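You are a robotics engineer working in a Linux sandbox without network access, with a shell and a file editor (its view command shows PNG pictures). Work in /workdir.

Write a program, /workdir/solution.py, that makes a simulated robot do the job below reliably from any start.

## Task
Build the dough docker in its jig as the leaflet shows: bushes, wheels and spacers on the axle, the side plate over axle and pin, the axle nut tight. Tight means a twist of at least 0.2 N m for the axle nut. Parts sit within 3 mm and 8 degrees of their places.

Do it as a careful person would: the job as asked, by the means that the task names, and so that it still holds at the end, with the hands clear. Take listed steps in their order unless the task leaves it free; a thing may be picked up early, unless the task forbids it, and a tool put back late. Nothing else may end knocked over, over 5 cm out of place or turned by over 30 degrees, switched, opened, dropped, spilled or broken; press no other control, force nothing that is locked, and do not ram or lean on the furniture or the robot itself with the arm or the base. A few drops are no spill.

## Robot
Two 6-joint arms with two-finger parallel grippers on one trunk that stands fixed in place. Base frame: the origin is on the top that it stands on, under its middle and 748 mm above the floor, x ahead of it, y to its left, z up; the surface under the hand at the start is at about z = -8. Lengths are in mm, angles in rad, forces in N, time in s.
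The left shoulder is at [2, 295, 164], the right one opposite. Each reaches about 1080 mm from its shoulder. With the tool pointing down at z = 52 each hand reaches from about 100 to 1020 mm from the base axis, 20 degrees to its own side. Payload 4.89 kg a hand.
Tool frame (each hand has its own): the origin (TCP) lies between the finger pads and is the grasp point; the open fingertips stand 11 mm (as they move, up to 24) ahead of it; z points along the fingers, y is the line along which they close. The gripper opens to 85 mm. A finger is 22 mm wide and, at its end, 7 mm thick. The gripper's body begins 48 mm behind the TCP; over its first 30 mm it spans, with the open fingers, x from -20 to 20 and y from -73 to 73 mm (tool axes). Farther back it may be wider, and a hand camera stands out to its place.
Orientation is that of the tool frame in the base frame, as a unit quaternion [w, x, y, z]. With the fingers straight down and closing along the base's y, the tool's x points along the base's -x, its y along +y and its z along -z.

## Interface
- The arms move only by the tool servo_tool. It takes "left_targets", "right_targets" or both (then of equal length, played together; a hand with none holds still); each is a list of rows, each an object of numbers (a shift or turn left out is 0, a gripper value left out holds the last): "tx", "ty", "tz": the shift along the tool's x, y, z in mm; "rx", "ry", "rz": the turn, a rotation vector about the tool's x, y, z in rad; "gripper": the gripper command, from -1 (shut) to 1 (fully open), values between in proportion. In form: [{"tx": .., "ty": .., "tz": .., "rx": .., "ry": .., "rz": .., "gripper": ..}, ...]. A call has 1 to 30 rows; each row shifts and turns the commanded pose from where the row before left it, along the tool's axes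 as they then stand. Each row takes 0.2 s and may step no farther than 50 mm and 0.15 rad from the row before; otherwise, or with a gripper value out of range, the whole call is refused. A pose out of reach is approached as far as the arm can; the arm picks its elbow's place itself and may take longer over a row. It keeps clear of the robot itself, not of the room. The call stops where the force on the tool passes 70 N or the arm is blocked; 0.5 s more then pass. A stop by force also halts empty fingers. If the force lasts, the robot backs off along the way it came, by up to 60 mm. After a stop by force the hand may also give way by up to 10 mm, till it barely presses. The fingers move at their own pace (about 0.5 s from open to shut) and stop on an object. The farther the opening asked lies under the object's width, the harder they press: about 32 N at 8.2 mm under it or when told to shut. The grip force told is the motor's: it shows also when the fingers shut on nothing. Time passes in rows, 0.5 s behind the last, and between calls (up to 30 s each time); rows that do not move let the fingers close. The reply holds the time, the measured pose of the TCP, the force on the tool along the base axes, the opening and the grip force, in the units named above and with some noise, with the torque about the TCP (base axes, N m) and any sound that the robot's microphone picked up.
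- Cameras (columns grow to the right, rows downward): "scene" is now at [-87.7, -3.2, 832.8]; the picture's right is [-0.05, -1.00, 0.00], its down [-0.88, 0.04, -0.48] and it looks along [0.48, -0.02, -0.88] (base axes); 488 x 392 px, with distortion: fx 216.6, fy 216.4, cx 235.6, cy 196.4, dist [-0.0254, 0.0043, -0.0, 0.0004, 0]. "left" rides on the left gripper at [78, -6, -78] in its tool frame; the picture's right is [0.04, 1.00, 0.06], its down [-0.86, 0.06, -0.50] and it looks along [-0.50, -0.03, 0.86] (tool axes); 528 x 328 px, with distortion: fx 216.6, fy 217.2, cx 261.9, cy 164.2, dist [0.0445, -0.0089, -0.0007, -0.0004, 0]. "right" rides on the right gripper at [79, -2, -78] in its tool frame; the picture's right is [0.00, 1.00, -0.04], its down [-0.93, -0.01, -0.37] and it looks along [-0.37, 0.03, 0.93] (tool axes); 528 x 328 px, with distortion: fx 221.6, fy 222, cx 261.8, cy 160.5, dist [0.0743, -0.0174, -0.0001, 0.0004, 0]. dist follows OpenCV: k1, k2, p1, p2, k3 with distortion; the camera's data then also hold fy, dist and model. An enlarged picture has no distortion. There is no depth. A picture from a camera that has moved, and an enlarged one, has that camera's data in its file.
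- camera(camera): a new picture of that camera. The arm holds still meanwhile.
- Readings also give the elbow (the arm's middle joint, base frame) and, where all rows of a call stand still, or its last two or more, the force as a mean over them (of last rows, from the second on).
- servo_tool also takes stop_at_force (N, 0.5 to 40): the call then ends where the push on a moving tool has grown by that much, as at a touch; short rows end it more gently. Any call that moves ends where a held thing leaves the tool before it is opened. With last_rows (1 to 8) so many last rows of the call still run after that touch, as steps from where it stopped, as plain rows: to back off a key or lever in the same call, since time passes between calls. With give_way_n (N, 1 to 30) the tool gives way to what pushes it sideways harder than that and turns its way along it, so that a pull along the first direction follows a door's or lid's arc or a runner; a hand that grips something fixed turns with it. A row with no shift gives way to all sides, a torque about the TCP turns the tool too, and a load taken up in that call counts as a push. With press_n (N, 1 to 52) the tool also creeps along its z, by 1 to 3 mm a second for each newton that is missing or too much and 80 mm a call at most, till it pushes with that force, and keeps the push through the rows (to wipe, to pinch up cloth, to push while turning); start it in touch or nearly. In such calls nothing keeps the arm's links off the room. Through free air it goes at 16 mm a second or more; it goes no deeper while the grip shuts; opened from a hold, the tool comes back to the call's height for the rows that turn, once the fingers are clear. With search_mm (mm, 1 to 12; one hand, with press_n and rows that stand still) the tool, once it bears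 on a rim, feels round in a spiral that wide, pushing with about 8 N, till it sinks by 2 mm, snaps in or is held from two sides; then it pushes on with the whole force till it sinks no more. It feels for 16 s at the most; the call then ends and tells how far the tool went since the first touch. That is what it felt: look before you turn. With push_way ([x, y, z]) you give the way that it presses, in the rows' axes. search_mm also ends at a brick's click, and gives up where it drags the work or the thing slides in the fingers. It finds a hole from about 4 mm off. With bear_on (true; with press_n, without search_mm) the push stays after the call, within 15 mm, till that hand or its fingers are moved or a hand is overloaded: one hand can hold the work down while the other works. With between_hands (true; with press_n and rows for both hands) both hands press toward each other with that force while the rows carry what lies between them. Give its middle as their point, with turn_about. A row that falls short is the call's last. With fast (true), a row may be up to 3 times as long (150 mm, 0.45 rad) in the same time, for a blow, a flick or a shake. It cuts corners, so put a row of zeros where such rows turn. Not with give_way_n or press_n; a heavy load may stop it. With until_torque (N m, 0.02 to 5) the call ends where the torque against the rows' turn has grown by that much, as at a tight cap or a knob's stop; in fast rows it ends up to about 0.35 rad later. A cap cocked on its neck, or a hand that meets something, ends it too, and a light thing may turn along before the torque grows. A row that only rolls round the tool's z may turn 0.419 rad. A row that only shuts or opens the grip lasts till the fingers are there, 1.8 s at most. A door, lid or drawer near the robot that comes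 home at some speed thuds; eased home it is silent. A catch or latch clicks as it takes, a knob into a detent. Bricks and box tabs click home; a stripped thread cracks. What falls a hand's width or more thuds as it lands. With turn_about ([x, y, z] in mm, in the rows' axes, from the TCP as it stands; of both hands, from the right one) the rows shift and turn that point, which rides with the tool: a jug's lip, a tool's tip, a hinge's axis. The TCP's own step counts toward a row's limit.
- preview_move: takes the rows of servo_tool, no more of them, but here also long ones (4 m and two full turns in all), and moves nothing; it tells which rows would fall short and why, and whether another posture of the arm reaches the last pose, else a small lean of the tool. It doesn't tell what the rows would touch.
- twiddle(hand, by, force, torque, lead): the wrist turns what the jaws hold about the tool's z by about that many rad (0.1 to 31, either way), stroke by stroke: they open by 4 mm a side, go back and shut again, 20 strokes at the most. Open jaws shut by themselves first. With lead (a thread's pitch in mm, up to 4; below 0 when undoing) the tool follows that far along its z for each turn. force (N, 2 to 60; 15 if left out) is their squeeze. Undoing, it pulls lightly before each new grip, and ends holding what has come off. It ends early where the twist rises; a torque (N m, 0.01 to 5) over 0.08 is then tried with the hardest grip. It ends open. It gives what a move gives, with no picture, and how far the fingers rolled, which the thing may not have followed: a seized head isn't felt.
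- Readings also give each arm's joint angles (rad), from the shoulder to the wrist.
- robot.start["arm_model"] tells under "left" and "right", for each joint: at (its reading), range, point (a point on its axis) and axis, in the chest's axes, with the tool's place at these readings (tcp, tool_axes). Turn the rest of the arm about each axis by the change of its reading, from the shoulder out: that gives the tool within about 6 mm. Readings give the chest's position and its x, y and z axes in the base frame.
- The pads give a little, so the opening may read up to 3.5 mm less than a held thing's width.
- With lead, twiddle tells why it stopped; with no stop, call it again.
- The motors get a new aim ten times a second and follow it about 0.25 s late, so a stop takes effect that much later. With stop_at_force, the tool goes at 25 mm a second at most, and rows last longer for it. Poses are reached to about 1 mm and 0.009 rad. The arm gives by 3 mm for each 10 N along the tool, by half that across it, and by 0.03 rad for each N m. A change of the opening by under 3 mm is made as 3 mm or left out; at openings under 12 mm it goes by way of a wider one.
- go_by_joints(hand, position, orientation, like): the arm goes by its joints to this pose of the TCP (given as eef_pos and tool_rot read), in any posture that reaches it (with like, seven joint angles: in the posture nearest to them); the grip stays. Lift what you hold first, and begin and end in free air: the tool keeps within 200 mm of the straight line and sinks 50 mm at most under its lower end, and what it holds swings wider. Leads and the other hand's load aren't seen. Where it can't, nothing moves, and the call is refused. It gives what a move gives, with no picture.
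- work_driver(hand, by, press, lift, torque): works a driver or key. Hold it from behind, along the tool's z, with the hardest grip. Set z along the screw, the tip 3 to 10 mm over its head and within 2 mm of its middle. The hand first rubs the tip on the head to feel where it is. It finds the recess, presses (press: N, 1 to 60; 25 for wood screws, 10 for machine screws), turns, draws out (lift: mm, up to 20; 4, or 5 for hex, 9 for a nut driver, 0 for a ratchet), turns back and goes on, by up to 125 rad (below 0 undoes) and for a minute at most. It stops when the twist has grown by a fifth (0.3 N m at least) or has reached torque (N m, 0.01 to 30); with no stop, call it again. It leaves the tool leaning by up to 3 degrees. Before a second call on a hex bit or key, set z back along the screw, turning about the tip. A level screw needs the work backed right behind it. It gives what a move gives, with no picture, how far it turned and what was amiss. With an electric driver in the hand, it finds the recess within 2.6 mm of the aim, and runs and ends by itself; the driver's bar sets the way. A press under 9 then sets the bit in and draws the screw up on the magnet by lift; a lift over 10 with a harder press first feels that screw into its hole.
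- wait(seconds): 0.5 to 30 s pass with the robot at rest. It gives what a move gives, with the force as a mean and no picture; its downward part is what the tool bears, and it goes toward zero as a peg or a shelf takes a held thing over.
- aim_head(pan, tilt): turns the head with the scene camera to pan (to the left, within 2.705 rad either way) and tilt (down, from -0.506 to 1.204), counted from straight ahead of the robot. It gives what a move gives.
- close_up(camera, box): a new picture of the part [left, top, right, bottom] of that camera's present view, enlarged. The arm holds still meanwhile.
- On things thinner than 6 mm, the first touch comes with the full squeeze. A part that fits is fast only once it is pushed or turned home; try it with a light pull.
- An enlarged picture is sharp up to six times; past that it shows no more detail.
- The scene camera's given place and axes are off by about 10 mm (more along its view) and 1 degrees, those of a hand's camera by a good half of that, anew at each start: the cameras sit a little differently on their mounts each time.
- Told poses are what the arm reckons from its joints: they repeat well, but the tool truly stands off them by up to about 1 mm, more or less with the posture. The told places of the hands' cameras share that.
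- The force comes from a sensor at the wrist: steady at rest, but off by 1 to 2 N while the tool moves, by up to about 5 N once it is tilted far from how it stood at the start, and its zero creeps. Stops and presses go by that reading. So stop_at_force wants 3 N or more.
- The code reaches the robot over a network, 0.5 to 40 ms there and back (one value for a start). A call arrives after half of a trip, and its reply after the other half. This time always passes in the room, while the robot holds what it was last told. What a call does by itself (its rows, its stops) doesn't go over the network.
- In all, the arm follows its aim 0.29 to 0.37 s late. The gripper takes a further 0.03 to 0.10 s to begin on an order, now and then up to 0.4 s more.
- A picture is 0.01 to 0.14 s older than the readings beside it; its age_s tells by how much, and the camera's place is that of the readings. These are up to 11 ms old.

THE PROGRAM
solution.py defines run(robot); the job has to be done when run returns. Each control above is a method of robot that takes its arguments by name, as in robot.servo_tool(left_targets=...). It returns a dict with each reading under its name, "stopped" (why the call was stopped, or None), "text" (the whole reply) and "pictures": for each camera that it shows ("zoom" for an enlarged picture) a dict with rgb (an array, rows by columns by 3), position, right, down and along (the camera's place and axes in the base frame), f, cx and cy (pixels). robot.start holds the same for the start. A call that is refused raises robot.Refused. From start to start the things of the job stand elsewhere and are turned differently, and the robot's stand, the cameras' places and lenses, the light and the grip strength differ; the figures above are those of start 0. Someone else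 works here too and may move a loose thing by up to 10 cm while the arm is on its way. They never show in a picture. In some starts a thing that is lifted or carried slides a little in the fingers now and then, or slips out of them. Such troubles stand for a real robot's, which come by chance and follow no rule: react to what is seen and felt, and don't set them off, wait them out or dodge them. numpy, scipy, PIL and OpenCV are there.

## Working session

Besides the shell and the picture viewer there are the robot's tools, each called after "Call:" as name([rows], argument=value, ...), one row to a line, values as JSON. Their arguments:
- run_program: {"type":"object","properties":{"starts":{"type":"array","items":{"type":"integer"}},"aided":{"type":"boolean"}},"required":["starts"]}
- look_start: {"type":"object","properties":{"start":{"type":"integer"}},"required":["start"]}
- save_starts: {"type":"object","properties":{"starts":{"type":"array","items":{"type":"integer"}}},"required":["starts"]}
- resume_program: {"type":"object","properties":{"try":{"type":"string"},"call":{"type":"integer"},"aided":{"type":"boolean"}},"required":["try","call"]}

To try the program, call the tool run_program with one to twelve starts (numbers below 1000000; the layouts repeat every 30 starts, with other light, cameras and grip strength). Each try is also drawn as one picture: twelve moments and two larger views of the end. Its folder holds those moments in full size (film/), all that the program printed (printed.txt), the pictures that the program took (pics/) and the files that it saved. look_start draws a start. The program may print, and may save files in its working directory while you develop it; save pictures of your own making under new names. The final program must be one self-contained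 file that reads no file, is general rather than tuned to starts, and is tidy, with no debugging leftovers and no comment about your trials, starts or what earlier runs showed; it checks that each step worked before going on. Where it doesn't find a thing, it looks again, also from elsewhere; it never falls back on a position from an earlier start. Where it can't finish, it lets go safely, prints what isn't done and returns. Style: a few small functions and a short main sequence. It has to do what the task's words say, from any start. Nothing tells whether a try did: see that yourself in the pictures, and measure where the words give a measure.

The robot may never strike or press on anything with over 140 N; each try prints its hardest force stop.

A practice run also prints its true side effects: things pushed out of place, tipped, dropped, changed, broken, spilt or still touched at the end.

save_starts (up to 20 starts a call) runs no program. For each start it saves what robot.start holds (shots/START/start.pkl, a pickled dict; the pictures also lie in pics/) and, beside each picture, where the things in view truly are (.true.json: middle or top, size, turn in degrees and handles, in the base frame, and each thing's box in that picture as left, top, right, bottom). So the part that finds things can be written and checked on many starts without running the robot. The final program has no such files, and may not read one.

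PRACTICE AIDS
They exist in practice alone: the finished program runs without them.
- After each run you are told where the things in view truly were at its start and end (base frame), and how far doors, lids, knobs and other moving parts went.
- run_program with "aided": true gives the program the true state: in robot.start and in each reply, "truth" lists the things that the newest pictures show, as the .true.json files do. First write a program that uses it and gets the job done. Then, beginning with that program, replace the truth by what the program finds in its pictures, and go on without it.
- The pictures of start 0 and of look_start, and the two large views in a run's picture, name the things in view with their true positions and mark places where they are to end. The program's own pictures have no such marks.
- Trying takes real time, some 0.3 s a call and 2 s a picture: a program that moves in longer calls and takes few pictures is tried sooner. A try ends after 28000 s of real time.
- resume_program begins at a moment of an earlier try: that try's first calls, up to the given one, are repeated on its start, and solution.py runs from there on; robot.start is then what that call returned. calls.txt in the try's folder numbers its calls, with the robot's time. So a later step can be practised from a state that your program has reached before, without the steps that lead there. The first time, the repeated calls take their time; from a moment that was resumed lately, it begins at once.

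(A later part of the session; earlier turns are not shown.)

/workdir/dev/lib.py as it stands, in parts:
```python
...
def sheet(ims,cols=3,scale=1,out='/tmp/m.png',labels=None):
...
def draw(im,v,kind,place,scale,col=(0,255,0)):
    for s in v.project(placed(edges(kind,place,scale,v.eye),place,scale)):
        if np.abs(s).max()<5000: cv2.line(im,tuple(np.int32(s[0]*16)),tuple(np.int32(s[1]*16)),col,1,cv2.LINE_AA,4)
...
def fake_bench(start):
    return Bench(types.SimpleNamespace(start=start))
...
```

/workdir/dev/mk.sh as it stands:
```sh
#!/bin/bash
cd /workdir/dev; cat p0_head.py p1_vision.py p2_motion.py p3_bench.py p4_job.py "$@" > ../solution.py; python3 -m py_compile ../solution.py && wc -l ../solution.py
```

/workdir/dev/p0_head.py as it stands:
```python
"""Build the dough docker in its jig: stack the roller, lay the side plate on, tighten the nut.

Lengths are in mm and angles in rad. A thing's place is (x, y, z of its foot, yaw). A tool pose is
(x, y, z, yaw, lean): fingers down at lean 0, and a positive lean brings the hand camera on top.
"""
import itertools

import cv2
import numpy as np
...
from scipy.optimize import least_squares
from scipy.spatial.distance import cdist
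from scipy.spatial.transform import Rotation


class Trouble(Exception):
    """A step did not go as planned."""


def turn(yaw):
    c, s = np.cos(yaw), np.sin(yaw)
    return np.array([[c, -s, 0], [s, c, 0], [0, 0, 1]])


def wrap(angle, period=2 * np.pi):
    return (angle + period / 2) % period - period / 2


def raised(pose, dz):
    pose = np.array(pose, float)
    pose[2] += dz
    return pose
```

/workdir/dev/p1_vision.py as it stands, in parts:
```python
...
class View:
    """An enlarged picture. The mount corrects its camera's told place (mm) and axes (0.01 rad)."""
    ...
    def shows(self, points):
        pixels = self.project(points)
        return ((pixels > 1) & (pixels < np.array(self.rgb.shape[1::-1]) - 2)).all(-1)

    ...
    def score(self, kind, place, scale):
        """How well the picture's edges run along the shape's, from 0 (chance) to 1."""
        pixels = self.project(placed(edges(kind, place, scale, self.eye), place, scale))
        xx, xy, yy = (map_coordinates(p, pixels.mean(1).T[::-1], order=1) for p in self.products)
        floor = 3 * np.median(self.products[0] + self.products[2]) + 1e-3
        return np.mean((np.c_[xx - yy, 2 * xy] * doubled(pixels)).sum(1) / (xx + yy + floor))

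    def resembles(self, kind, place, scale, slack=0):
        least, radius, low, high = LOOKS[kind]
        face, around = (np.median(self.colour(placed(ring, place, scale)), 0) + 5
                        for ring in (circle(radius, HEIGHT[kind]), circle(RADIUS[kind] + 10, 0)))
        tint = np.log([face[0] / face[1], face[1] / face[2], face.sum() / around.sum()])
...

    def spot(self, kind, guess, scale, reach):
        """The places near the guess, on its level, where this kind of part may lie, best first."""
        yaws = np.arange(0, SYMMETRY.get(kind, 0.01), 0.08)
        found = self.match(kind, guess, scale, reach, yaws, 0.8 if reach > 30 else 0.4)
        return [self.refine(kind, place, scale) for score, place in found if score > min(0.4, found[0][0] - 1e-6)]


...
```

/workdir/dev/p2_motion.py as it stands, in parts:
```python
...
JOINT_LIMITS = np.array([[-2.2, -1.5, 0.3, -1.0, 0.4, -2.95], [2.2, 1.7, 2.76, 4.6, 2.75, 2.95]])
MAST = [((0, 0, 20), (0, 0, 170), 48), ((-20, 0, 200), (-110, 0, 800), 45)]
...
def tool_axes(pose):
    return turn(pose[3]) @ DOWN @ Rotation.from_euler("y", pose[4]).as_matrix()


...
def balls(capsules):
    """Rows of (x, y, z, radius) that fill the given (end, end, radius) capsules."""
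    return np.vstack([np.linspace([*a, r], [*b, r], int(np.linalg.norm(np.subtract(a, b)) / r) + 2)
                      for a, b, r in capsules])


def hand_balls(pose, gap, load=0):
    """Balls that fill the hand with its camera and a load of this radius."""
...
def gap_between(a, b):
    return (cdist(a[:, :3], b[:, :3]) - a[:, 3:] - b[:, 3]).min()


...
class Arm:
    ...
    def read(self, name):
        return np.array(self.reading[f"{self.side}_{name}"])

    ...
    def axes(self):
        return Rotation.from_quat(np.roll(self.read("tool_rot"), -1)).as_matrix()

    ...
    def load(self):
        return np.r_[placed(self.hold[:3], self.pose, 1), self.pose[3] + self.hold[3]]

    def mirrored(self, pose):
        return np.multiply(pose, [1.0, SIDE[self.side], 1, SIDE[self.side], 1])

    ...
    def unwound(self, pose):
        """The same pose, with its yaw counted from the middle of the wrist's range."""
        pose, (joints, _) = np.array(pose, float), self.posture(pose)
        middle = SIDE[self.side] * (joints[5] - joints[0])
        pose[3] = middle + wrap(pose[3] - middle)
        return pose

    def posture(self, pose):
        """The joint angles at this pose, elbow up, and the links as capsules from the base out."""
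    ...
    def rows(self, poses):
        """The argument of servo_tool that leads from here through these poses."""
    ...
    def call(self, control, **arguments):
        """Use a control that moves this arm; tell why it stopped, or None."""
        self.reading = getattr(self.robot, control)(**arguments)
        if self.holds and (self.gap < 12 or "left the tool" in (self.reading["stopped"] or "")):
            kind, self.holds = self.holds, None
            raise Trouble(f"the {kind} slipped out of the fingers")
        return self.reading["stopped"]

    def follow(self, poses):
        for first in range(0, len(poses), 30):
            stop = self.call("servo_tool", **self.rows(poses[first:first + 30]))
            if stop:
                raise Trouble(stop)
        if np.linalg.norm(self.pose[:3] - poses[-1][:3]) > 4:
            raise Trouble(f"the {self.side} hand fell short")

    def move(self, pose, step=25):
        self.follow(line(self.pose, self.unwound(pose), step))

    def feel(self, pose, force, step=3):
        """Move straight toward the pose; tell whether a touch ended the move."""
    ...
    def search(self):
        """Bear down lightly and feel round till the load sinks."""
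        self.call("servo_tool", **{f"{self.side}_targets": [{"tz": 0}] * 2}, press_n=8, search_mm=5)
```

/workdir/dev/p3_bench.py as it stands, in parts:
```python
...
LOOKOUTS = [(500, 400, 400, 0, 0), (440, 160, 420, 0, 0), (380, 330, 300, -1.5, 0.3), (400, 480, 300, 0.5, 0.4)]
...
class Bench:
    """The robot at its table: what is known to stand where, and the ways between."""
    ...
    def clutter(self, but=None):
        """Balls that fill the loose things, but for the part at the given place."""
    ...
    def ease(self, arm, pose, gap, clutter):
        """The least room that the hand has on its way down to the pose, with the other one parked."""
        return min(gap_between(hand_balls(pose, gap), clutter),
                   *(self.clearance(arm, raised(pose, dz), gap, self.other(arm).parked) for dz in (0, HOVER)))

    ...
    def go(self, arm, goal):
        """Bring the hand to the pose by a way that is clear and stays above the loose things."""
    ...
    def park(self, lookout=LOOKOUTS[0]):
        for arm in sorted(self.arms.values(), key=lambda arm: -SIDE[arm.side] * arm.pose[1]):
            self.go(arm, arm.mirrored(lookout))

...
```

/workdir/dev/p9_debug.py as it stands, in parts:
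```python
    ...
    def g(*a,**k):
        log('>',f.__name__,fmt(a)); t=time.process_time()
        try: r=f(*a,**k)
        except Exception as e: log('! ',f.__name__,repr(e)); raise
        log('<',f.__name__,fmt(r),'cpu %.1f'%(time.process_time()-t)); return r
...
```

View /tmp/m.png

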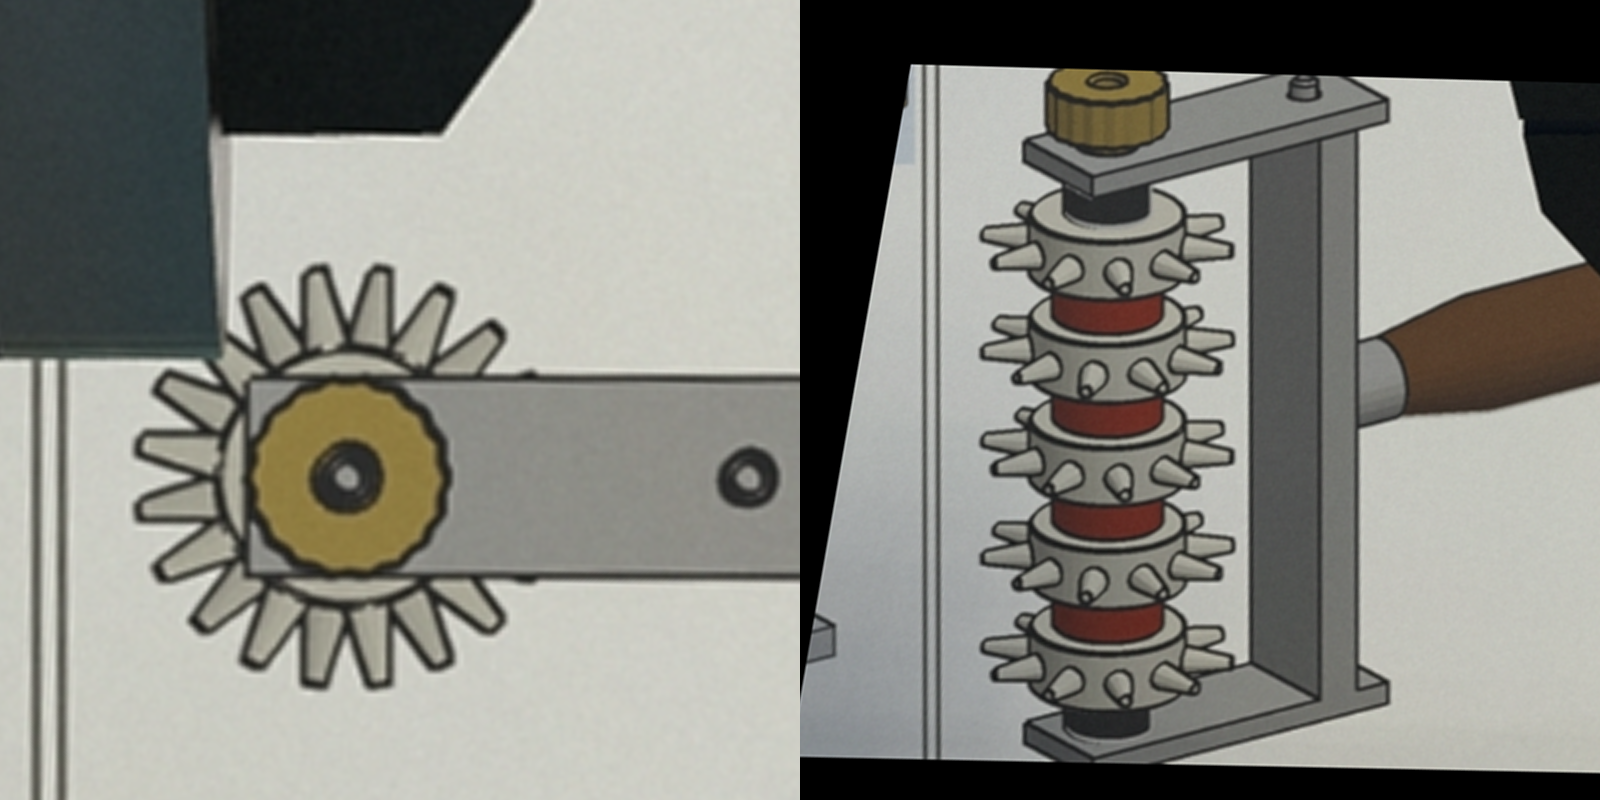

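```bash
cd /workdir && cat > dev/ph.py <<'E'
exec(open('/workdir/dev/lib.py').read())
run=sorted(glob.glob('/workdir/runs/'+sys.argv[1]))[-1]
d=pickle.load(open(run+'/dbg.pkl','rb'))
jig,sc=d['fix']['jig']; ims=[];lab=[]
for kind,x,y in eval(sys.argv[2]):
  for p in d['pics']:
    v=View(p,d['scene'] if p['cam']=='scene' else d['arms'][p['cam']][2]); g=np.array([x,y,jig[2],0])
    if not v.shows(g[:3]) or (g[:3]-v.eye)@v.axes[2]<0: continue
    pl=v.spot(kind,g,sc,3)[0]
    if v.resembles(kind,pl,sc):
        im=v.rgb.copy(); draw(im,v,kind,pl,sc); ims.append(im); lab.append('%d %s %s %.2f'%(p['call'],p['cam'],kind,v.score(kind,pl,sc)))
sheet(ims[:8],4,0.9,labels=lab)
E
python3 dev/ph.py 009_start0 "[('bush',438.3,211.5),('nut',233,-22.3)]"
```

```text
(no output)
```

View /tmp/m.png

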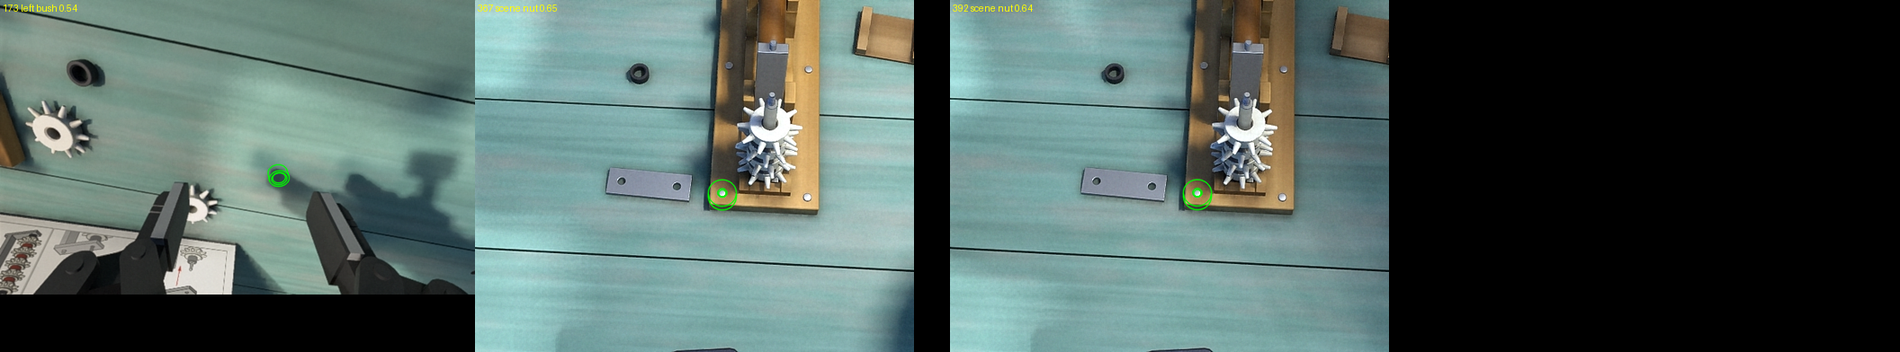

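```bash
cd /workdir && cat > dev/e6.py <<'E'
import pickle,re
def run(robot):
    b=Bench(robot); b.park(); out=[]; rng=np.random.default_rng(1)
    arm=b.arms['left']; b.go(arm,np.array([380,60,200,0,0.]))
    for i in range(700):
        if i%2: goal=np.array([rng.uniform(-30,330),rng.uniform(0,560),20,rng.uniform(-3,3),rng.choice([0,0,.3,-.3,.6,.9])])
        else: goal=np.array([rng.uniform(0,400),rng.uniform(-450,100),20,rng.uniform(-3,3),rng.choice([0,0,0,.3,-.3,.6])])
        goal=arm.unwound(goal)
        if b.ease(arm,goal,85,b.clutter())<-15: continue
        way=np.vstack([np.linspace(arm.pose,raised(goal,72),27)[1:],np.linspace(raised(goal,72),goal,5)[1:]])
        try: out.append((way,robot.preview_move(**arm.rows(way))['text']))
        except robot.Refused as e: print(e)
    pickle.dump((out,robot.start),open('d6.pkl','wb'))
    print(len(out))
E
dev/mk.sh e6.py
```

```text
898 ../solution.py
```

Call:
run_program(starts=[0], aided=true)

```text
start 0: the program ran to its end; ended at 15 s after 298 calls; force stops 0; side effects: none; picture: runs/010_start0/film.png
truly, at the start (base frame, mm): end bush middle [414.0, -274.0, -3.0], turned -53.0 degrees; pin wheel middle [125.0, -65.0, -1.0], turned -32.0 degrees; spacer ring middle [178.0, -6.0, -3.0], turned -53.0 degrees; pin wheel middle [408.0, 178.0, -1.0], turned 2.0 degrees; spacer ring middle [222.0, 307.0, -3.0], turned 155.0 degrees; spacer ring middle [206.0, -205.0, -3.0], turned -18.0 degrees; pin wheel middle [225.0, 121.0, -1.0], turned 129.0 degrees; spacer ring middle [467.0, -203.0, -3.0], turned -11.0 degrees; pin wheel middle [439.0, 64.0, -1.0], turned 104.0 degrees; end bush middle [364.0, 50.0, -3.0], turned 175.0 degrees; side plate middle [250.0, 43.0, -5.0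], turned -99.0 degrees; axle nut middle [149.0, -218.0, -1.0], turned -153.0 degrees; leaflet middle [633.0, -33.0, 126.0], turned -93.0 degrees; docker frame middle [335.0, -71.0, 81.0], turned -96.0 degrees; wooden rest middle [392.0, -196.0, -1.0], turned -104.0 degrees
truly, at the end (base frame, mm): end bush middle [414.0, -274.0, -3.0], turned -53.0 degrees; pin wheel middle [125.0, -65.0, -1.0], turned -32.0 degrees; spacer ring middle [178.0, -6.0, -3.0], turned -53.0 degrees; pin wheel middle [408.0, 178.0, -1.0], turned 2.0 degrees; spacer ring middle [222.0, 307.0, -3.0], turned 155.0 degrees; spacer ring middle [206.0, -205.0, -3.0], turned -18.0 degrees; pin wheel middle [225.0, 121.0, -1.0], turned 129.0 degrees; spacer ring middle [467.0, -203.0, -3.0], turned -11.0 degrees; pin wheel middle [439.0, 64.0, -1.0], turned 104.0 degrees; end bush middle [364.0, 50.0, -3.0], turned 175.0 degrees; side plate middle [250.0, 43.0, -5.0], turned -99.0 degrees; axle nut middle [149.0, -218.0, -1.0], turned -153.0 degrees; docker frame middle [335.0, -71.0, 81.0], turned -96.0 degrees; leaflet middle [633.0, -33.0, 126.0], turned -93.0 degrees; wooden rest middle [392.0, -196.0, -1.0], turned -104.0 degrees
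292
```

```bash
cd /workdir && cat > /tmp/b.py <<'E'
exec(open('/workdir/dev/lib.py').read())
import re
out,start=pickle.load(open(sorted(glob.glob('/workdir/runs/*/d6.pkl'))[-1],'rb'))
b=fake_bench(start); arm=b.arms['left']; o=b.arms['right']; pk=o.mirrored(LOOKOUTS[0])
oth=np.vstack([balls(o.posture(pk)[1]),hand_balls(pk,85)]); mast=balls(MAST)
def comp(pose):
    j,links=arm.posture(pose); hand,wrist=hand_balls(pose,85),balls(links[5:]); rest=np.vstack([wrist,balls(links[2:5])])
    return np.array([gap_between(hand,oth),gap_between(rest,oth),gap_between(hand,mast),gap_between(rest,mast),gap_between(hand,balls(links[:3])),gap_between(wrist,balls(links[:3])),gap_between(hand,balls(links[4:5])),100*min((j-JOINT_LIMITS[0]).min(),(JOINT_LIMITS[1]-j).min())])
OK=[];BAD={}
for way,text in out:
    m=re.search(r'\(row (\d+): ([^;]*);',text)
    n=int(m.group(1))-1 if m else len(way)
    OK+=[comp(p) for p in way[max(0,n-8):n]]
    if m: BAD.setdefault(m.group(2),[]).append(comp(way[n]))
print('hand-oth rest-oth hand-mast rest-mast hand-self wrist-self hand-fore joint'); print('OK min',np.percentile(OK,[0,1],axis=0).round())
for k,v in BAD.items():
    v=np.array(v); v=v[np.argsort(-v[:,:6].min(1))]; print(k,len(v)); print(v[:14].round().astype(int))
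E
python3 /tmp/b.py
```

```text
hand-oth rest-oth hand-mast rest-mast hand-self wrist-self hand-fore joint
OK min [[ -8.  21. -16. -12.   6.  42.  16.   0.]
 [ 14.  34.   4.  14.  26.  57.  42.   2.]]
the arm would meet the other arm 7
[[ 19  68 259  64 371 292  76 106]
 [ 13  48 265  51 386 292  78  98]
 [ 11  69 271  57 383 292  74  92]
 [  7  36  27  17 357 275  78  89]
 [  5  32 270  39 386 292  78  93]
 [ -4  63 122 109 390 289  76  32]
 [ -8  70 376  10 397 292  74  23]]
the arm would meet the robot's body 4
[[296 269  93  91  49  43  46   4]
 [506 330 318  67  23 140  75  28]
 [384 432 164 187  21 132  76  25]
 [326 325 126 126   3  99  77  15]]
```

```bash
cd /workdir && cat > dev/e7.py <<'E'
np.set_printoptions(precision=1,suppress=True,linewidth=200,sign=' ')
def run(robot):
    b=Bench(robot); b.park(); rng=np.random.default_rng(1)
    arm=b.arms['right']; T=np.array([252,-62,230,-0.1,0.]); f=open('log.txt','w')
    def err(t): return str((arm.pose-t)[:3])
    for mode in range(4):
      for i in range(5):
        b.go(arm,T+[rng.uniform(-30,90),rng.uniform(-90,90),40,rng.uniform(-1,1),0]); b.go(arm,raised(T,25)); o=[err(raised(T,25))]
        if mode==0:
            for k in range(3): arm.call('servo_tool',right_targets=[{'tz':0}]*3); o.append(err(raised(T,25)))
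            arm.feel(raised(T,-20),8,2); o.append(err(raised(T,-20)))
        if mode==1:
            for z in (8,0,-6,-12,-18): arm.feel(raised(T,z),8,1.5); o.append(err(raised(T,z)))
        if mode==2:
            for z in (8,0,-6,-12,-18): arm.move(raised(T,z),3); o.append(err(raised(T,z)))
        if mode==3:
            for z in (8,5,2,-1,-4): arm.follow([raised(T,z)]*4); o.append(err(raised(T,z)))
        print(mode,*o,Rotation.from_matrix(tool_axes(T).T@arm.axes).as_rotvec()*1000,file=f,flush=True)
E
dev/mk.sh e7.py
```

```text
902 ../solution.py
```

Call:
run_program(starts=[8], aided=true)

```text
start 8: the program ran to its end; ended at 232 s after 179 calls; force stops 0; side effects: none; picture: runs/011_start8/film.png
truly, at the start (base frame, mm): 
truly, at the end (base frame, mm):
```

```bash
cd /workdir && cat runs/011*/log.txt
```

```text
0 [ 0.8  0.2 -0.1] [ 0.8  0.3 -0.3] [ 0.8  0.3 -0.2] [ 0.8  0.3 -0.2] [ 0.7 -0.3  1.1] [ 1.8 -4.1 -6. ]
0 [-0.2  0.   0.7] [-0.3 -0.2  0.6] [-0.3 -0.2  0.6] [-0.3 -0.2  0.6] [-0.2  0.3 -0.3] [ 2.4  7.9  2. ]
0 [ 0.  -0.4  0.5] [ 0.1 -0.5  0.4] [ 0.1 -0.5  0.5] [ 0.1 -0.5  0.5] [ 0.   0.2 -0.9] [-2.2 -3.9 -4. ]
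0 [-0.2  0.   0.1] [-0.3  0.1 -0.2] [-0.3  0.1 -0.1] [-0.3  0.1 -0.1] [ 0.4  0.1 -1. ] [-2.1 -1.9 -2. ]
0 [ 0.3  0.7 -0.4] [ 0.3  0.7 -0.7] [ 0.3  0.7 -0.7] [ 0.3  0.7 -0.7] [ 0.2  0.   1.2] [-4.1 -1.8  2. ]
1 [ 0.6  0.3 -0.1] [-0.1  0.5 -0.1] [-0.4 -0.2  0.6] [ 0.1 -0.2 -0.5] [ 0.1  0.   0.6] [ 0.  -0.1 -0.2] [-4.2 -3.8 -2. ]
1 [ 0.6  0.4  0.1] [ 0.6  0.3 -0.2] [ 0.   0.2  0.4] [ 0.1  0.5  0.1] [ 0.  -0.2  0.1] [ 0.1  0.   0.3] [ 4.1  1.8 -6. ]
1 [-0.8  0.1  0.3] [ 0.3  0.  -0.1] [ 0.3 -0.2  0.4] [ 0.5  0.  -0.4] [-0.4  0.1  0.1] [ 0.5  0.   0.3] [ 7.6 -8.4  0. ]
1 [ 0.2 -0.8  0.1] [ 0.3  0.6  0.4] [ 0.   0.6 -0.1] [ 0.3 -0.2 -0.1] [-1.   0.  -0.4] [ 0.3 -0.3  0.6] [ 3.9 -2.2 -2. ]
1 [ 1.   0.3 -1. ] [-0.5  0.2 -0.5] [-0.1  0.3 -0.2] [-0.1  0.5  0.8] [-0.5 -0.4 -0.4] [ 0.7 -0.2 -0.3] [ 5.9 -2.3 -8. ]
2 [ 0.6 -0.4  0.3] [ 0.2  0.3 -0.5] [-0.7  0.5  0.1] [ 0.3  0.1 -0.4] [ 0.3 -1.   0.7] [-0.2  0.2  0.1] [ 2.  -0.1 -4. ]
2 [ 0.4 -0.1 -0.4] [-0.3  0.3 -0.2] [ 0.5  0.1  0.3] [-0.6 -0.7  0. ] [ 0.4  0.  -0.2] [-0.4  0.4  0.5] [-1.9  2.1  4. ]
2 [-0.1  0.3 -0.2] [ 0.   0.4  0.6] [-0.2 -0.4 -0.2] [ 0.   0.8 -0.1] [-0.2 -0.7 -0.3] [-0.1  0.6  0.6] [-1.9  2.1  2. ]
2 [-0.3  0.6  0. ] [-0.3  0.1 -0.3] [ 0.5 -0.3  0.3] [-0.2 -0.1  0.1] [-0.2  0.  -0.6] [ 0.6  0.   0.9] [ 2.1  1.9  0. ]
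2 [ 0.6  0.4  0.3] [-0.1 -0.3 -0.2] [ 0.2 -0.3  0.1] [-0.4  0.6  0.3] [-0.5 -0.1 -0.4] [ 0.3 -0.2 -0.1] [ 2.3  5.9  2. ]
3 [ 0.   0.4 -0.5] [ 0.3  0.7  0. ] [ 0.2 -0.4 -0.1] [ 0.  -0.3 -0.4] [ 0.2  0.5  0.6] [ 0.3 -0.2  0. ] [-6.   0.3  2. ]
3 [ 0.8 -0.9 -0.3] [-0.4  0.7  0.2] [-0.4 -0.4  0.1] [ 0.6  0.2 -0.1] [-0.6  0.3 -0.1] [ 0.5 -0.7  0. ] [-2.2 -3.9  4. ]
3 [ 0.   1.  -0.7] [-0.1 -0.4  0.4] [-0.2 -0.5 -0.9] [ 0.3  0.6  0.1] [ 0.1 -0.1  0.1] [ 0.  -0.2 -0.2] [-4.3 -5.8  6. ]
3 [ 0.4  0.7 -0.1] [ 0.  -0.1  0.7] [ 0.1 -0.3 -0.9] [ 0.  -0.5  0.8] [-0.1  1.1 -0.3] [-0.2 -0.7 -0.2] [ 6.1  1.7 -2. ]
3 [-0.2 -0.2  0.2] [-0.2 -0.1  0. ] [ 0.   0.1 -0.2] [-0.1  0.3  0.7] [-0.2  0.  -0.6] [ 0.9  0.1  0.2] [-2.1 -1.9 -4. ]
```

```bash
cd /workdir; ls dev runs | head -80; cat dev/mk.sh; cat dev/p0_head.py dev/p1_vision.py
```

```text
dev:
base.py
cal5.pkl
d3.pkl
d4.pkl
e1.py
e2.py
e3.py
e4.py
e5.py
e6.py
e7.py
lib.py
mk.sh
mont.py
p0_head.py
p1_vision.py
p2_motion.py
p3_bench.py
p4_job.py
p9_debug.py
ph.py
rows5.pkl
sv.py
t1.py
t2.py
t3.py
v0.py
x_leaf.py

runs:
002_start0
003_start0
004_start0
005_start0
006_start0
007_start5
008_start1
008_start10
008_start11
008_start2
008_start3
008_start30
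008_start4
008_start6
008_start7
008_start8
008_start9
009_start0
010_start0
011_start8
#!/bin/bash
cd /workdir/dev; cat p0_head.py p1_vision.py p2_motion.py p3_bench.py p4_job.py "$@" > ../solution.py; python3 -m py_compile ../solution.py && wc -l ../solution.py
"""Build the dough docker in its jig: stack the roller, lay the side plate on, tighten the nut.

Lengths are in mm and angles in rad. A thing's place is (x, y, z of its foot, yaw). A tool pose is
(x, y, z, yaw, lean): fingers down at lean 0, and a positive lean brings the hand camera on top.
"""
import itertools

import cv2
import numpy as np
from scipy.ndimage import binary_opening, map_coordinates, maximum_filter
from scipy.optimize import least_squares
from scipy.spatial.distance import cdist
from scipy.spatial.transform import Rotation


class Trouble(Exception):
    """A step did not go as planned."""


def turn(yaw):
    c, s = np.cos(yaw), np.sin(yaw)
    return np.array([[c, -s, 0], [s, c, 0], [0, 0, 1]])


def wrap(angle, period=2 * np.pi):
    return (angle + period / 2) % period - period / 2


def raised(pose, dz):
    pose = np.array(pose, float)
    pose[2] += dz
    return pose


# ---------------------------------------------------------------- the things' shapes

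def circle(radius, z, x=0, y=0, count=32):
    angle = np.linspace(0, 2 * np.pi, count + 1)
    return np.c_[x + radius * np.cos(angle), y + radius * np.sin(angle), np.full(count + 1, z)]


def stroke(corners, count):
    sides = [np.linspace(a, b, count, endpoint=False) for a, b in zip(corners, corners[1:])]
    return np.vstack(sides + [corners[-1]])


def oblong(x0, x1, half, z, count=10):
    return stroke([(x0, -half, z), (x1, -half, z), (x1, half, z), (x0, half, z), (x0, -half, z)], count)


BORE = [(7.0, 0), (5.9, 1.2)]
SPIKE = stroke([(19, -2.8, 7.5), (27.6, -1.5, 7.5), (27.6, 1.5, 7.5), (19, 2.8, 7.5)], 3)

# A shape is a list of (outline, depth): a solid that reaches so far down from its outline, or at
# depth 0 only a line. All but the leaflet share one scale, which is measured at the jig.
SHAPES = {
    "bush": [(circle(9.1, 10, count=48), 10)] + [(circle(r, 10 - d, count=24), 0) for r, d in BORE],
    "spacer": [(circle(11.8, 10, count=48), 10)] + [(circle(r, 10 - d, count=24), 0) for r, d in BORE],
    "wheel": [(circle(17.2, 14), 4)] + [(circle(r, 14 - d, count=20), 0) for r, d in BORE]
             + [(SPIKE @ turn(k * np.pi / 5), 0) for k in range(10)],
    "nut": [(circle(12.95, 15, count=48), 10), (circle(4.3, 15, count=16), 0), (circle(3.3, 14, count=16), 0)],
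    "plate": [(oblong(-39, 39, 13, 5, 14), 5)] + [(circle(3.8, 5, x, count=20), 0) for x in (-26, 26)],
    "jig": [(oblong(-34.7, 205, 50, 14.4, 24), 0)]
           + [(circle(3.4, 17, x, y, 8), 0) for x in (-24, 110) for y in (-39, 39)]
           + [(stroke([(30, w, 22), (-w, w, 22), (-w, -w, 22), (30, -w, 22)], 6), 0) for w in (13, 23.4)],
    "frame": [(circle(5.15, 152.2), 30), (circle(3.1, 166.2, count=12), 14), (circle(1.9, 167.5, count=16), 0),
              (oblong(47, 57, 13, 151.8), 30), (circle(3.1, 160.4, 52, count=16), 8.6),
              (circle(2.0, 161.5, 52, count=16), 0)],
    "leaflet": [(stroke([(-97, -212, 3), (58, -212, 267), (58, 212, 267), (-97, 212, 3), (-97, -212, 3)], 40), 0)],
}
SYMMETRY = {"wheel": np.pi / 5, "plate": np.pi}
RADIUS = {"bush": 9.1, "spacer": 11.8, "wheel": 27.6, "nut": 13, "plate": 39}
HEIGHT = {"bush": 10, "spacer": 10, "wheel": 14, "nut": 15, "plate": 5}

# How a part is known: the least score of its edges, a radius at which its top face shows, and that
# face's limits in log(red / green), log(green / blue) and log(brightness / that of its surroundings).
LOOKS = {"bush": (0.5, 8, (-0.45, -0.4, -9), (0.3, 0.4, -0.15)),
         "spacer": (0.55, 9.4, (0.5, -9, -9), (9, 9, 9)),
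         "wheel": (0.5, 12, (-0.4, -0.4, -9), (0.3, 0.4, 9)),
         "nut": (0.6, 8.5, (-0.25, 0.2, -9), (0.5, 9, 9)),
         "plate": (0.66, 9, (-0.6, -0.6, -9), (0.2, 0.3, 9))}


def hidden(points, eye, outline, depth):
    """Which points have this convex solid between them and the eye."""
    along = np.diff(outline, axis=0)
    normals = np.cross(along / np.linalg.norm(along, axis=1)[:, None], [0, 0, 1])
    limits = np.r_[(normals * outline[1:]).sum(1) - 0.05, outline[0, 2] - 1.5, depth - outline[0, 2]]
    normals = np.vstack([normals, [0, 0, 1], [0, 0, -1]])
    rate = (eye - points) @ normals.T + 1e-9
    crossing = (limits - points @ normals.T) / rate
    return np.where(rate < 0, crossing, 0).max(1) < np.where(rate > 0, crossing, 1).min(1)


def edges(kind, place, scale, eye):
    """The edges of a thing that show from the eye, as short segments in the thing's own frame."""
    eye, lines = turn(-place[3]) @ (eye - place[:3]) / scale, []
    for outline, depth in SHAPES[kind]:
        lines.append(outline)
        if 5 <= depth < 20:
            lines.append(outline - [0, 0, depth])
        if depth > 5:
            facing = np.cross(np.diff(outline, axis=0), eye - outline[1:])[:, 2] < 0
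            lines += [stroke([p, p - [0, 0, depth]], int(depth / 3))
                      for p in outline[:-1][facing != np.roll(facing, 1)]]
    segments = np.vstack([np.stack([points[:-1], points[1:]], 1) for points in lines])
    for outline, depth in SHAPES[kind]:
        if depth:
            segments = segments[~hidden(segments.mean(1), eye, outline, depth)]
    return segments


def placed(points, place, scale):
    return scale * np.asarray(points) @ turn(place[3]).T + place[:3]


# ---------------------------------------------------------------- seeing

def gradients(rgb):
    """The products xx, xy, yy of the colour gradients."""
    smooth = cv2.GaussianBlur(np.sqrt(rgb.astype(np.float32) + 8), (0, 0), 1)
    x, y = cv2.Sobel(smooth, -1, 1, 0) / 8, cv2.Sobel(smooth, -1, 0, 1) / 8
    return (x * x).sum(2), (x * y).sum(2), (y * y).sum(2)


def doubled(segments):
    """Cosine and sine of twice the angle of each segment's normal."""
    along = segments[:, 1] - segments[:, 0]
    angle = 2 * np.arctan2(along[:, 0], -along[:, 1])
    return np.c_[np.cos(angle), np.sin(angle)]


class View:
    """An enlarged picture. The mount corrects its camera's told place (mm) and axes (0.01 rad)."""

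    def __init__(self, picture, mount):
        self.rgb, self.mount, self.told = picture["rgb"], mount, np.array(picture["position"])
        self.axes = np.array([picture["right"], picture["down"], picture["along"]])
        self.focal, self.middle = picture["f"], np.array([picture["cx"], picture["cy"]])
        self.products = gradients(self.rgb)

    @property
    def eye(self):
        return self.told + self.mount[:3] @ self.axes

    def project(self, points):
        local = (points - self.eye) @ self.axes.T @ cv2.Rodrigues(self.mount[3:] / 100)[0].T
        return self.middle + self.focal * local[..., :2] / local[..., 2:]

    def shows(self, points):
        pixels = self.project(points)
        return ((pixels > 1) & (pixels < np.array(self.rgb.shape[1::-1]) - 2)).all(-1)

    def colour(self, points):
        column, row = self.project(points).T
        return np.array([map_coordinates(c, [row, column], float, 1, "nearest") for c in self.rgb.transpose(2, 0, 1)]).T

    def plan(self, corner, size, cell):
        """The edges' doubled directions, redrawn on a level grid that starts at this corner."""
        square = np.float32([[0, 0], [size[0], 0], size, [0, size[1]]])
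        warp = cv2.getPerspectiveTransform(np.float32(self.project(corner + np.c_[square * cell, [0] * 4])), square)
        blur = 0.4 * cell * self.focal / np.linalg.norm(corner - self.eye)
        rgb = cv2.GaussianBlur(self.rgb.astype(np.float32), (0, 0), blur)
        xx, xy, yy = gradients(cv2.warpPerspective(rgb, warp, size, borderValue=[np.nan] * 3))
        floor = 3 * np.nanmedian(np.append(xx + yy, 0)) + 1e-3
        return np.nan_to_num(np.dstack([xx - yy, 2 * xy]) / (xx + yy + floor)[..., None]).astype(np.float32)

    def match(self, kind, guess, scale, reach, yaws, cell):
        """(score, place) for each spot within reach of the guess where the shape fits, best first."""
        level = guess[2] + scale * np.mean([outline[:, 2].mean() for outline, _ in SHAPES[kind]])
        drawn, steps = [], int(reach / cell)
        for yaw in yaws:
            place = np.r_[guess[:3], yaw]
            rays = placed(edges(kind, place, scale, self.eye), place, scale) - self.eye
            drawn.append((self.eye + rays * (level - self.eye[2]) / rays[..., 2:])[..., :2] / cell)
        low = np.vstack(drawn).min((0, 1))
        width, height = (np.vstack(drawn).max((0, 1)) - low).astype(int) + 2
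        field = self.plan(np.r_[(low - steps) * cell, level], (width + 2 * steps, height + 2 * steps), cell)
        scores = []
        for segments in drawn:
            column, row = np.round(segments.mean(1) - low).astype(int).T
            weight = np.minimum(np.linalg.norm(segments[:, 1] - segments[:, 0], axis=1), 2)[:, None]
            template = np.zeros((height, width, 2), np.float32)
            np.add.at(template, (row, column), doubled(segments) * weight / weight.sum())
            scores.append(cv2.matchTemplate(field, template, cv2.TM_CCORR))
        best, which = np.max(scores, 0), np.argmax(scores, 0)
        peaks = sorted(zip(*np.nonzero(best == maximum_filter(best, 9))), key=lambda p: -best[p])[:8]
        return [(best[j, i], np.array([guess[0] + (i - steps) * cell, guess[1] + (j - steps) * cell, guess[2],
                                       yaws[which[j, i]]])) for j, i in peaks]

    def snap(self, kind, place, scale, reach):
        """For each edge of the shape: its point, the picture's edge next to it, its normal and a weight."""
        segments = edges(kind, place, scale, self.eye)
        pixels = self.project(placed(segments, place, scale))
        normal = (pixels[:, 1] - pixels[:, 0]) @ [[0, 1], [-1, 0]]
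        normal /= np.linalg.norm(normal, axis=1)[:, None]
        offset = np.linspace(-2 * reach, 2 * reach, 41)
        probe = pixels.mean(1)[:, None] + offset[:, None] * normal[:, None]
        xx, xy, yy = (map_coordinates(p, [probe[..., 1], probe[..., 0]], order=1) for p in self.products)
        nx, ny = normal[:, :1], normal[:, 1:]
        strength = np.sqrt(np.abs(xx * nx * nx + 2 * xy * nx * ny + yy * ny * ny))
        strength *= (strength == maximum_filter(strength, (1, 3), mode="constant", cval=np.inf))
        strength *= np.exp(-(offset / reach) ** 2 / 2)
        found = probe[np.arange(len(probe)), strength.argmax(1)]
        return segments.mean(1), found, normal * np.minimum(strength.max(1) / 0.15, 1)[:, None]

    def misfit(self, snapped, place, scale):
        points, found, normal = snapped
        return ((self.project(placed(points, place, scale)) - found) * normal).sum(1)

    def refine(self, kind, place, scale):
        """The place, shifted and turned on its level till the shape lies on the picture's edges."""
        free = np.array([[1, 0, 0, 0], [0, 1, 0, 0], [0, 0, 0, 0.03 * (kind in (*SYMMETRY, "frame"))]])
        for reach in (3, 1.5):
            snapped = self.snap(kind, place, scale, reach)
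            fit = least_squares(lambda x: np.r_[self.misfit(snapped, place + x @ free, scale), 0.1 * x],
                                np.zeros(3), loss="cauchy", f_scale=reach / 2)
            place = place + fit.x @ free
        return place

    def score(self, kind, place, scale):
        """How well the picture's edges run along the shape's, from 0 (chance) to 1."""
        pixels = self.project(placed(edges(kind, place, scale, self.eye), place, scale))
        xx, xy, yy = (map_coordinates(p, pixels.mean(1).T[::-1], order=1) for p in self.products)
        floor = 3 * np.median(self.products[0] + self.products[2]) + 1e-3
        return np.mean((np.c_[xx - yy, 2 * xy] * doubled(pixels)).sum(1) / (xx + yy + floor))

    def resembles(self, kind, place, scale, slack=0):
        least, radius, low, high = LOOKS[kind]
        face, around = (np.median(self.colour(placed(ring, place, scale)), 0) + 5
                        for ring in (circle(radius, HEIGHT[kind]), circle(RADIUS[kind] + 10, 0)))
        tint = np.log([face[0] / face[1], face[1] / face[2], face.sum() / around.sum()])
        return (tint > low).all() and (tint < high).all() and self.score(kind, place, scale) > least - slack

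    def spot(self, kind, guess, scale, reach):
        """The places near the guess, on its level, where this kind of part may lie, best first."""
        yaws = np.arange(0, SYMMETRY.get(kind, 0.01), 0.08)
        found = self.match(kind, guess, scale, reach, yaws, 0.8 if reach > 30 else 0.4)
        return [self.refine(kind, place, scale) for score, place in found if score > min(0.4, found[0][0] - 1e-6)]


def calibrate(sightings, jig, scale, doubt):
    """Fit a camera's mount to its (view, kind) sightings of jig and frame; give their places and scale.

    The doubt, from 0 to 1, tells how far the given place and scale may be changed for that.
    """
    spread = np.r_[7, 7, 10, 1.2, 1.2, 1.2, doubt * np.array([30, 30, 8, 0.1, 0.04, 1, 1, 0, 0.01])]
    prior, fit = np.r_[np.zeros(6), jig, scale, np.zeros(4)], np.zeros(15)

    def unpack(x):
        x = prior + x * spread
        sightings[0][0].mount[:] = x[:6]
        return {"jig": x[6:10], "frame": x[6:10] + x[11:]}, x[10]

    def misfit(x):
        places, size = unpack(x)
        return np.concatenate([view.misfit(snapped, places[kind], size) for (view, kind), snapped
                               in zip(sightings, snaps)] + [np.repeat(x * reach / 3, 16)])

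    for search, reach in ((50, 5), (0, 4), (20, 4), (0, 3), (8, 3), (0, 2), (0, 1.5), (0, 1.5)):
        (places, scale), snaps = unpack(fit), []
        for view, kind in sightings:
            place = places[kind]
            if search:
                yaws = place[3] + np.linspace(-1, 1, 9) * search / 600
                place = view.match(kind, place, scale, search, yaws, 1.2 if kind == "jig" else 0.5)[0][1]
            snaps.append(view.snap(kind, place, scale, reach))
        fit = least_squares(misfit, fit, loss="soft_l1" if search else "cauchy", f_scale=reach / 2).x
    places, scale = unpack(fit)
    if np.mean([view.score(kind, places[kind], scale) for view, kind in sightings]) < 0.45:
        raise Trouble("the pictures of the jig do not agree")
    return places, scale


class Camera:
    """One camera, with the correction of its mount."""

    def __init__(self, robot, name, arm=None):
        self.robot, self.name, self.arm = robot, name, arm
        self.mount, self.lens = np.zeros(6), robot.start["pictures"][name]
        origin, axes = self.carrier()
        self.offset = (self.lens["position"] - origin) @ axes
        self.axes = np.array([self.lens[k] for k in ("right", "down", "along")]) @ axes

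    def carrier(self):
        return (self.arm.read("eef_pos"), self.arm.axes) if self.arm else (np.zeros(3), np.eye(3))

    def look(self, points, margin):
        """A close-up of these points and a level margin round them, or None if they are out of view."""
        points = np.vstack([np.atleast_2d(points) + margin * np.array([x, y, 0])
                            for x, y in ((1, 0), (0, 1), (-1, 0), (0, -1))])
        origin, axes = self.carrier()
        local = ((points - origin) @ axes - self.offset) @ self.axes.T - self.mount[:3]
        local = local @ cv2.Rodrigues(self.mount[3:] / 100)[0].T
        pixels = [self.lens["cx"], self.lens["cy"]] + self.lens["f"] * local[:, :2] / local[:, 2:]
        size, middle = np.array(self.lens["rgb"].shape[1::-1]), (pixels.min(0) + pixels.max(0)) / 2
        if local[:, 2].min() < 20 or (middle < 0).any() or (middle > size).any():
            return None
        half = size / 2 * np.clip(1.08 * (np.ptp(pixels, axis=0) / size).max(), 1 / 6, 0.95)
        middle = np.clip(middle, half, size - half)
        reply = self.robot.close_up(camera=self.name, box=[float(v) for v in np.r_[middle - half, middle + half]])
        return View(reply["pictures"]["zoom"], self.mount)

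    def look_at(self, kind, place, scale, margin):
        return self.look(placed(np.vstack([outline for outline, _ in SHAPES[kind]]), place, scale), margin)
```

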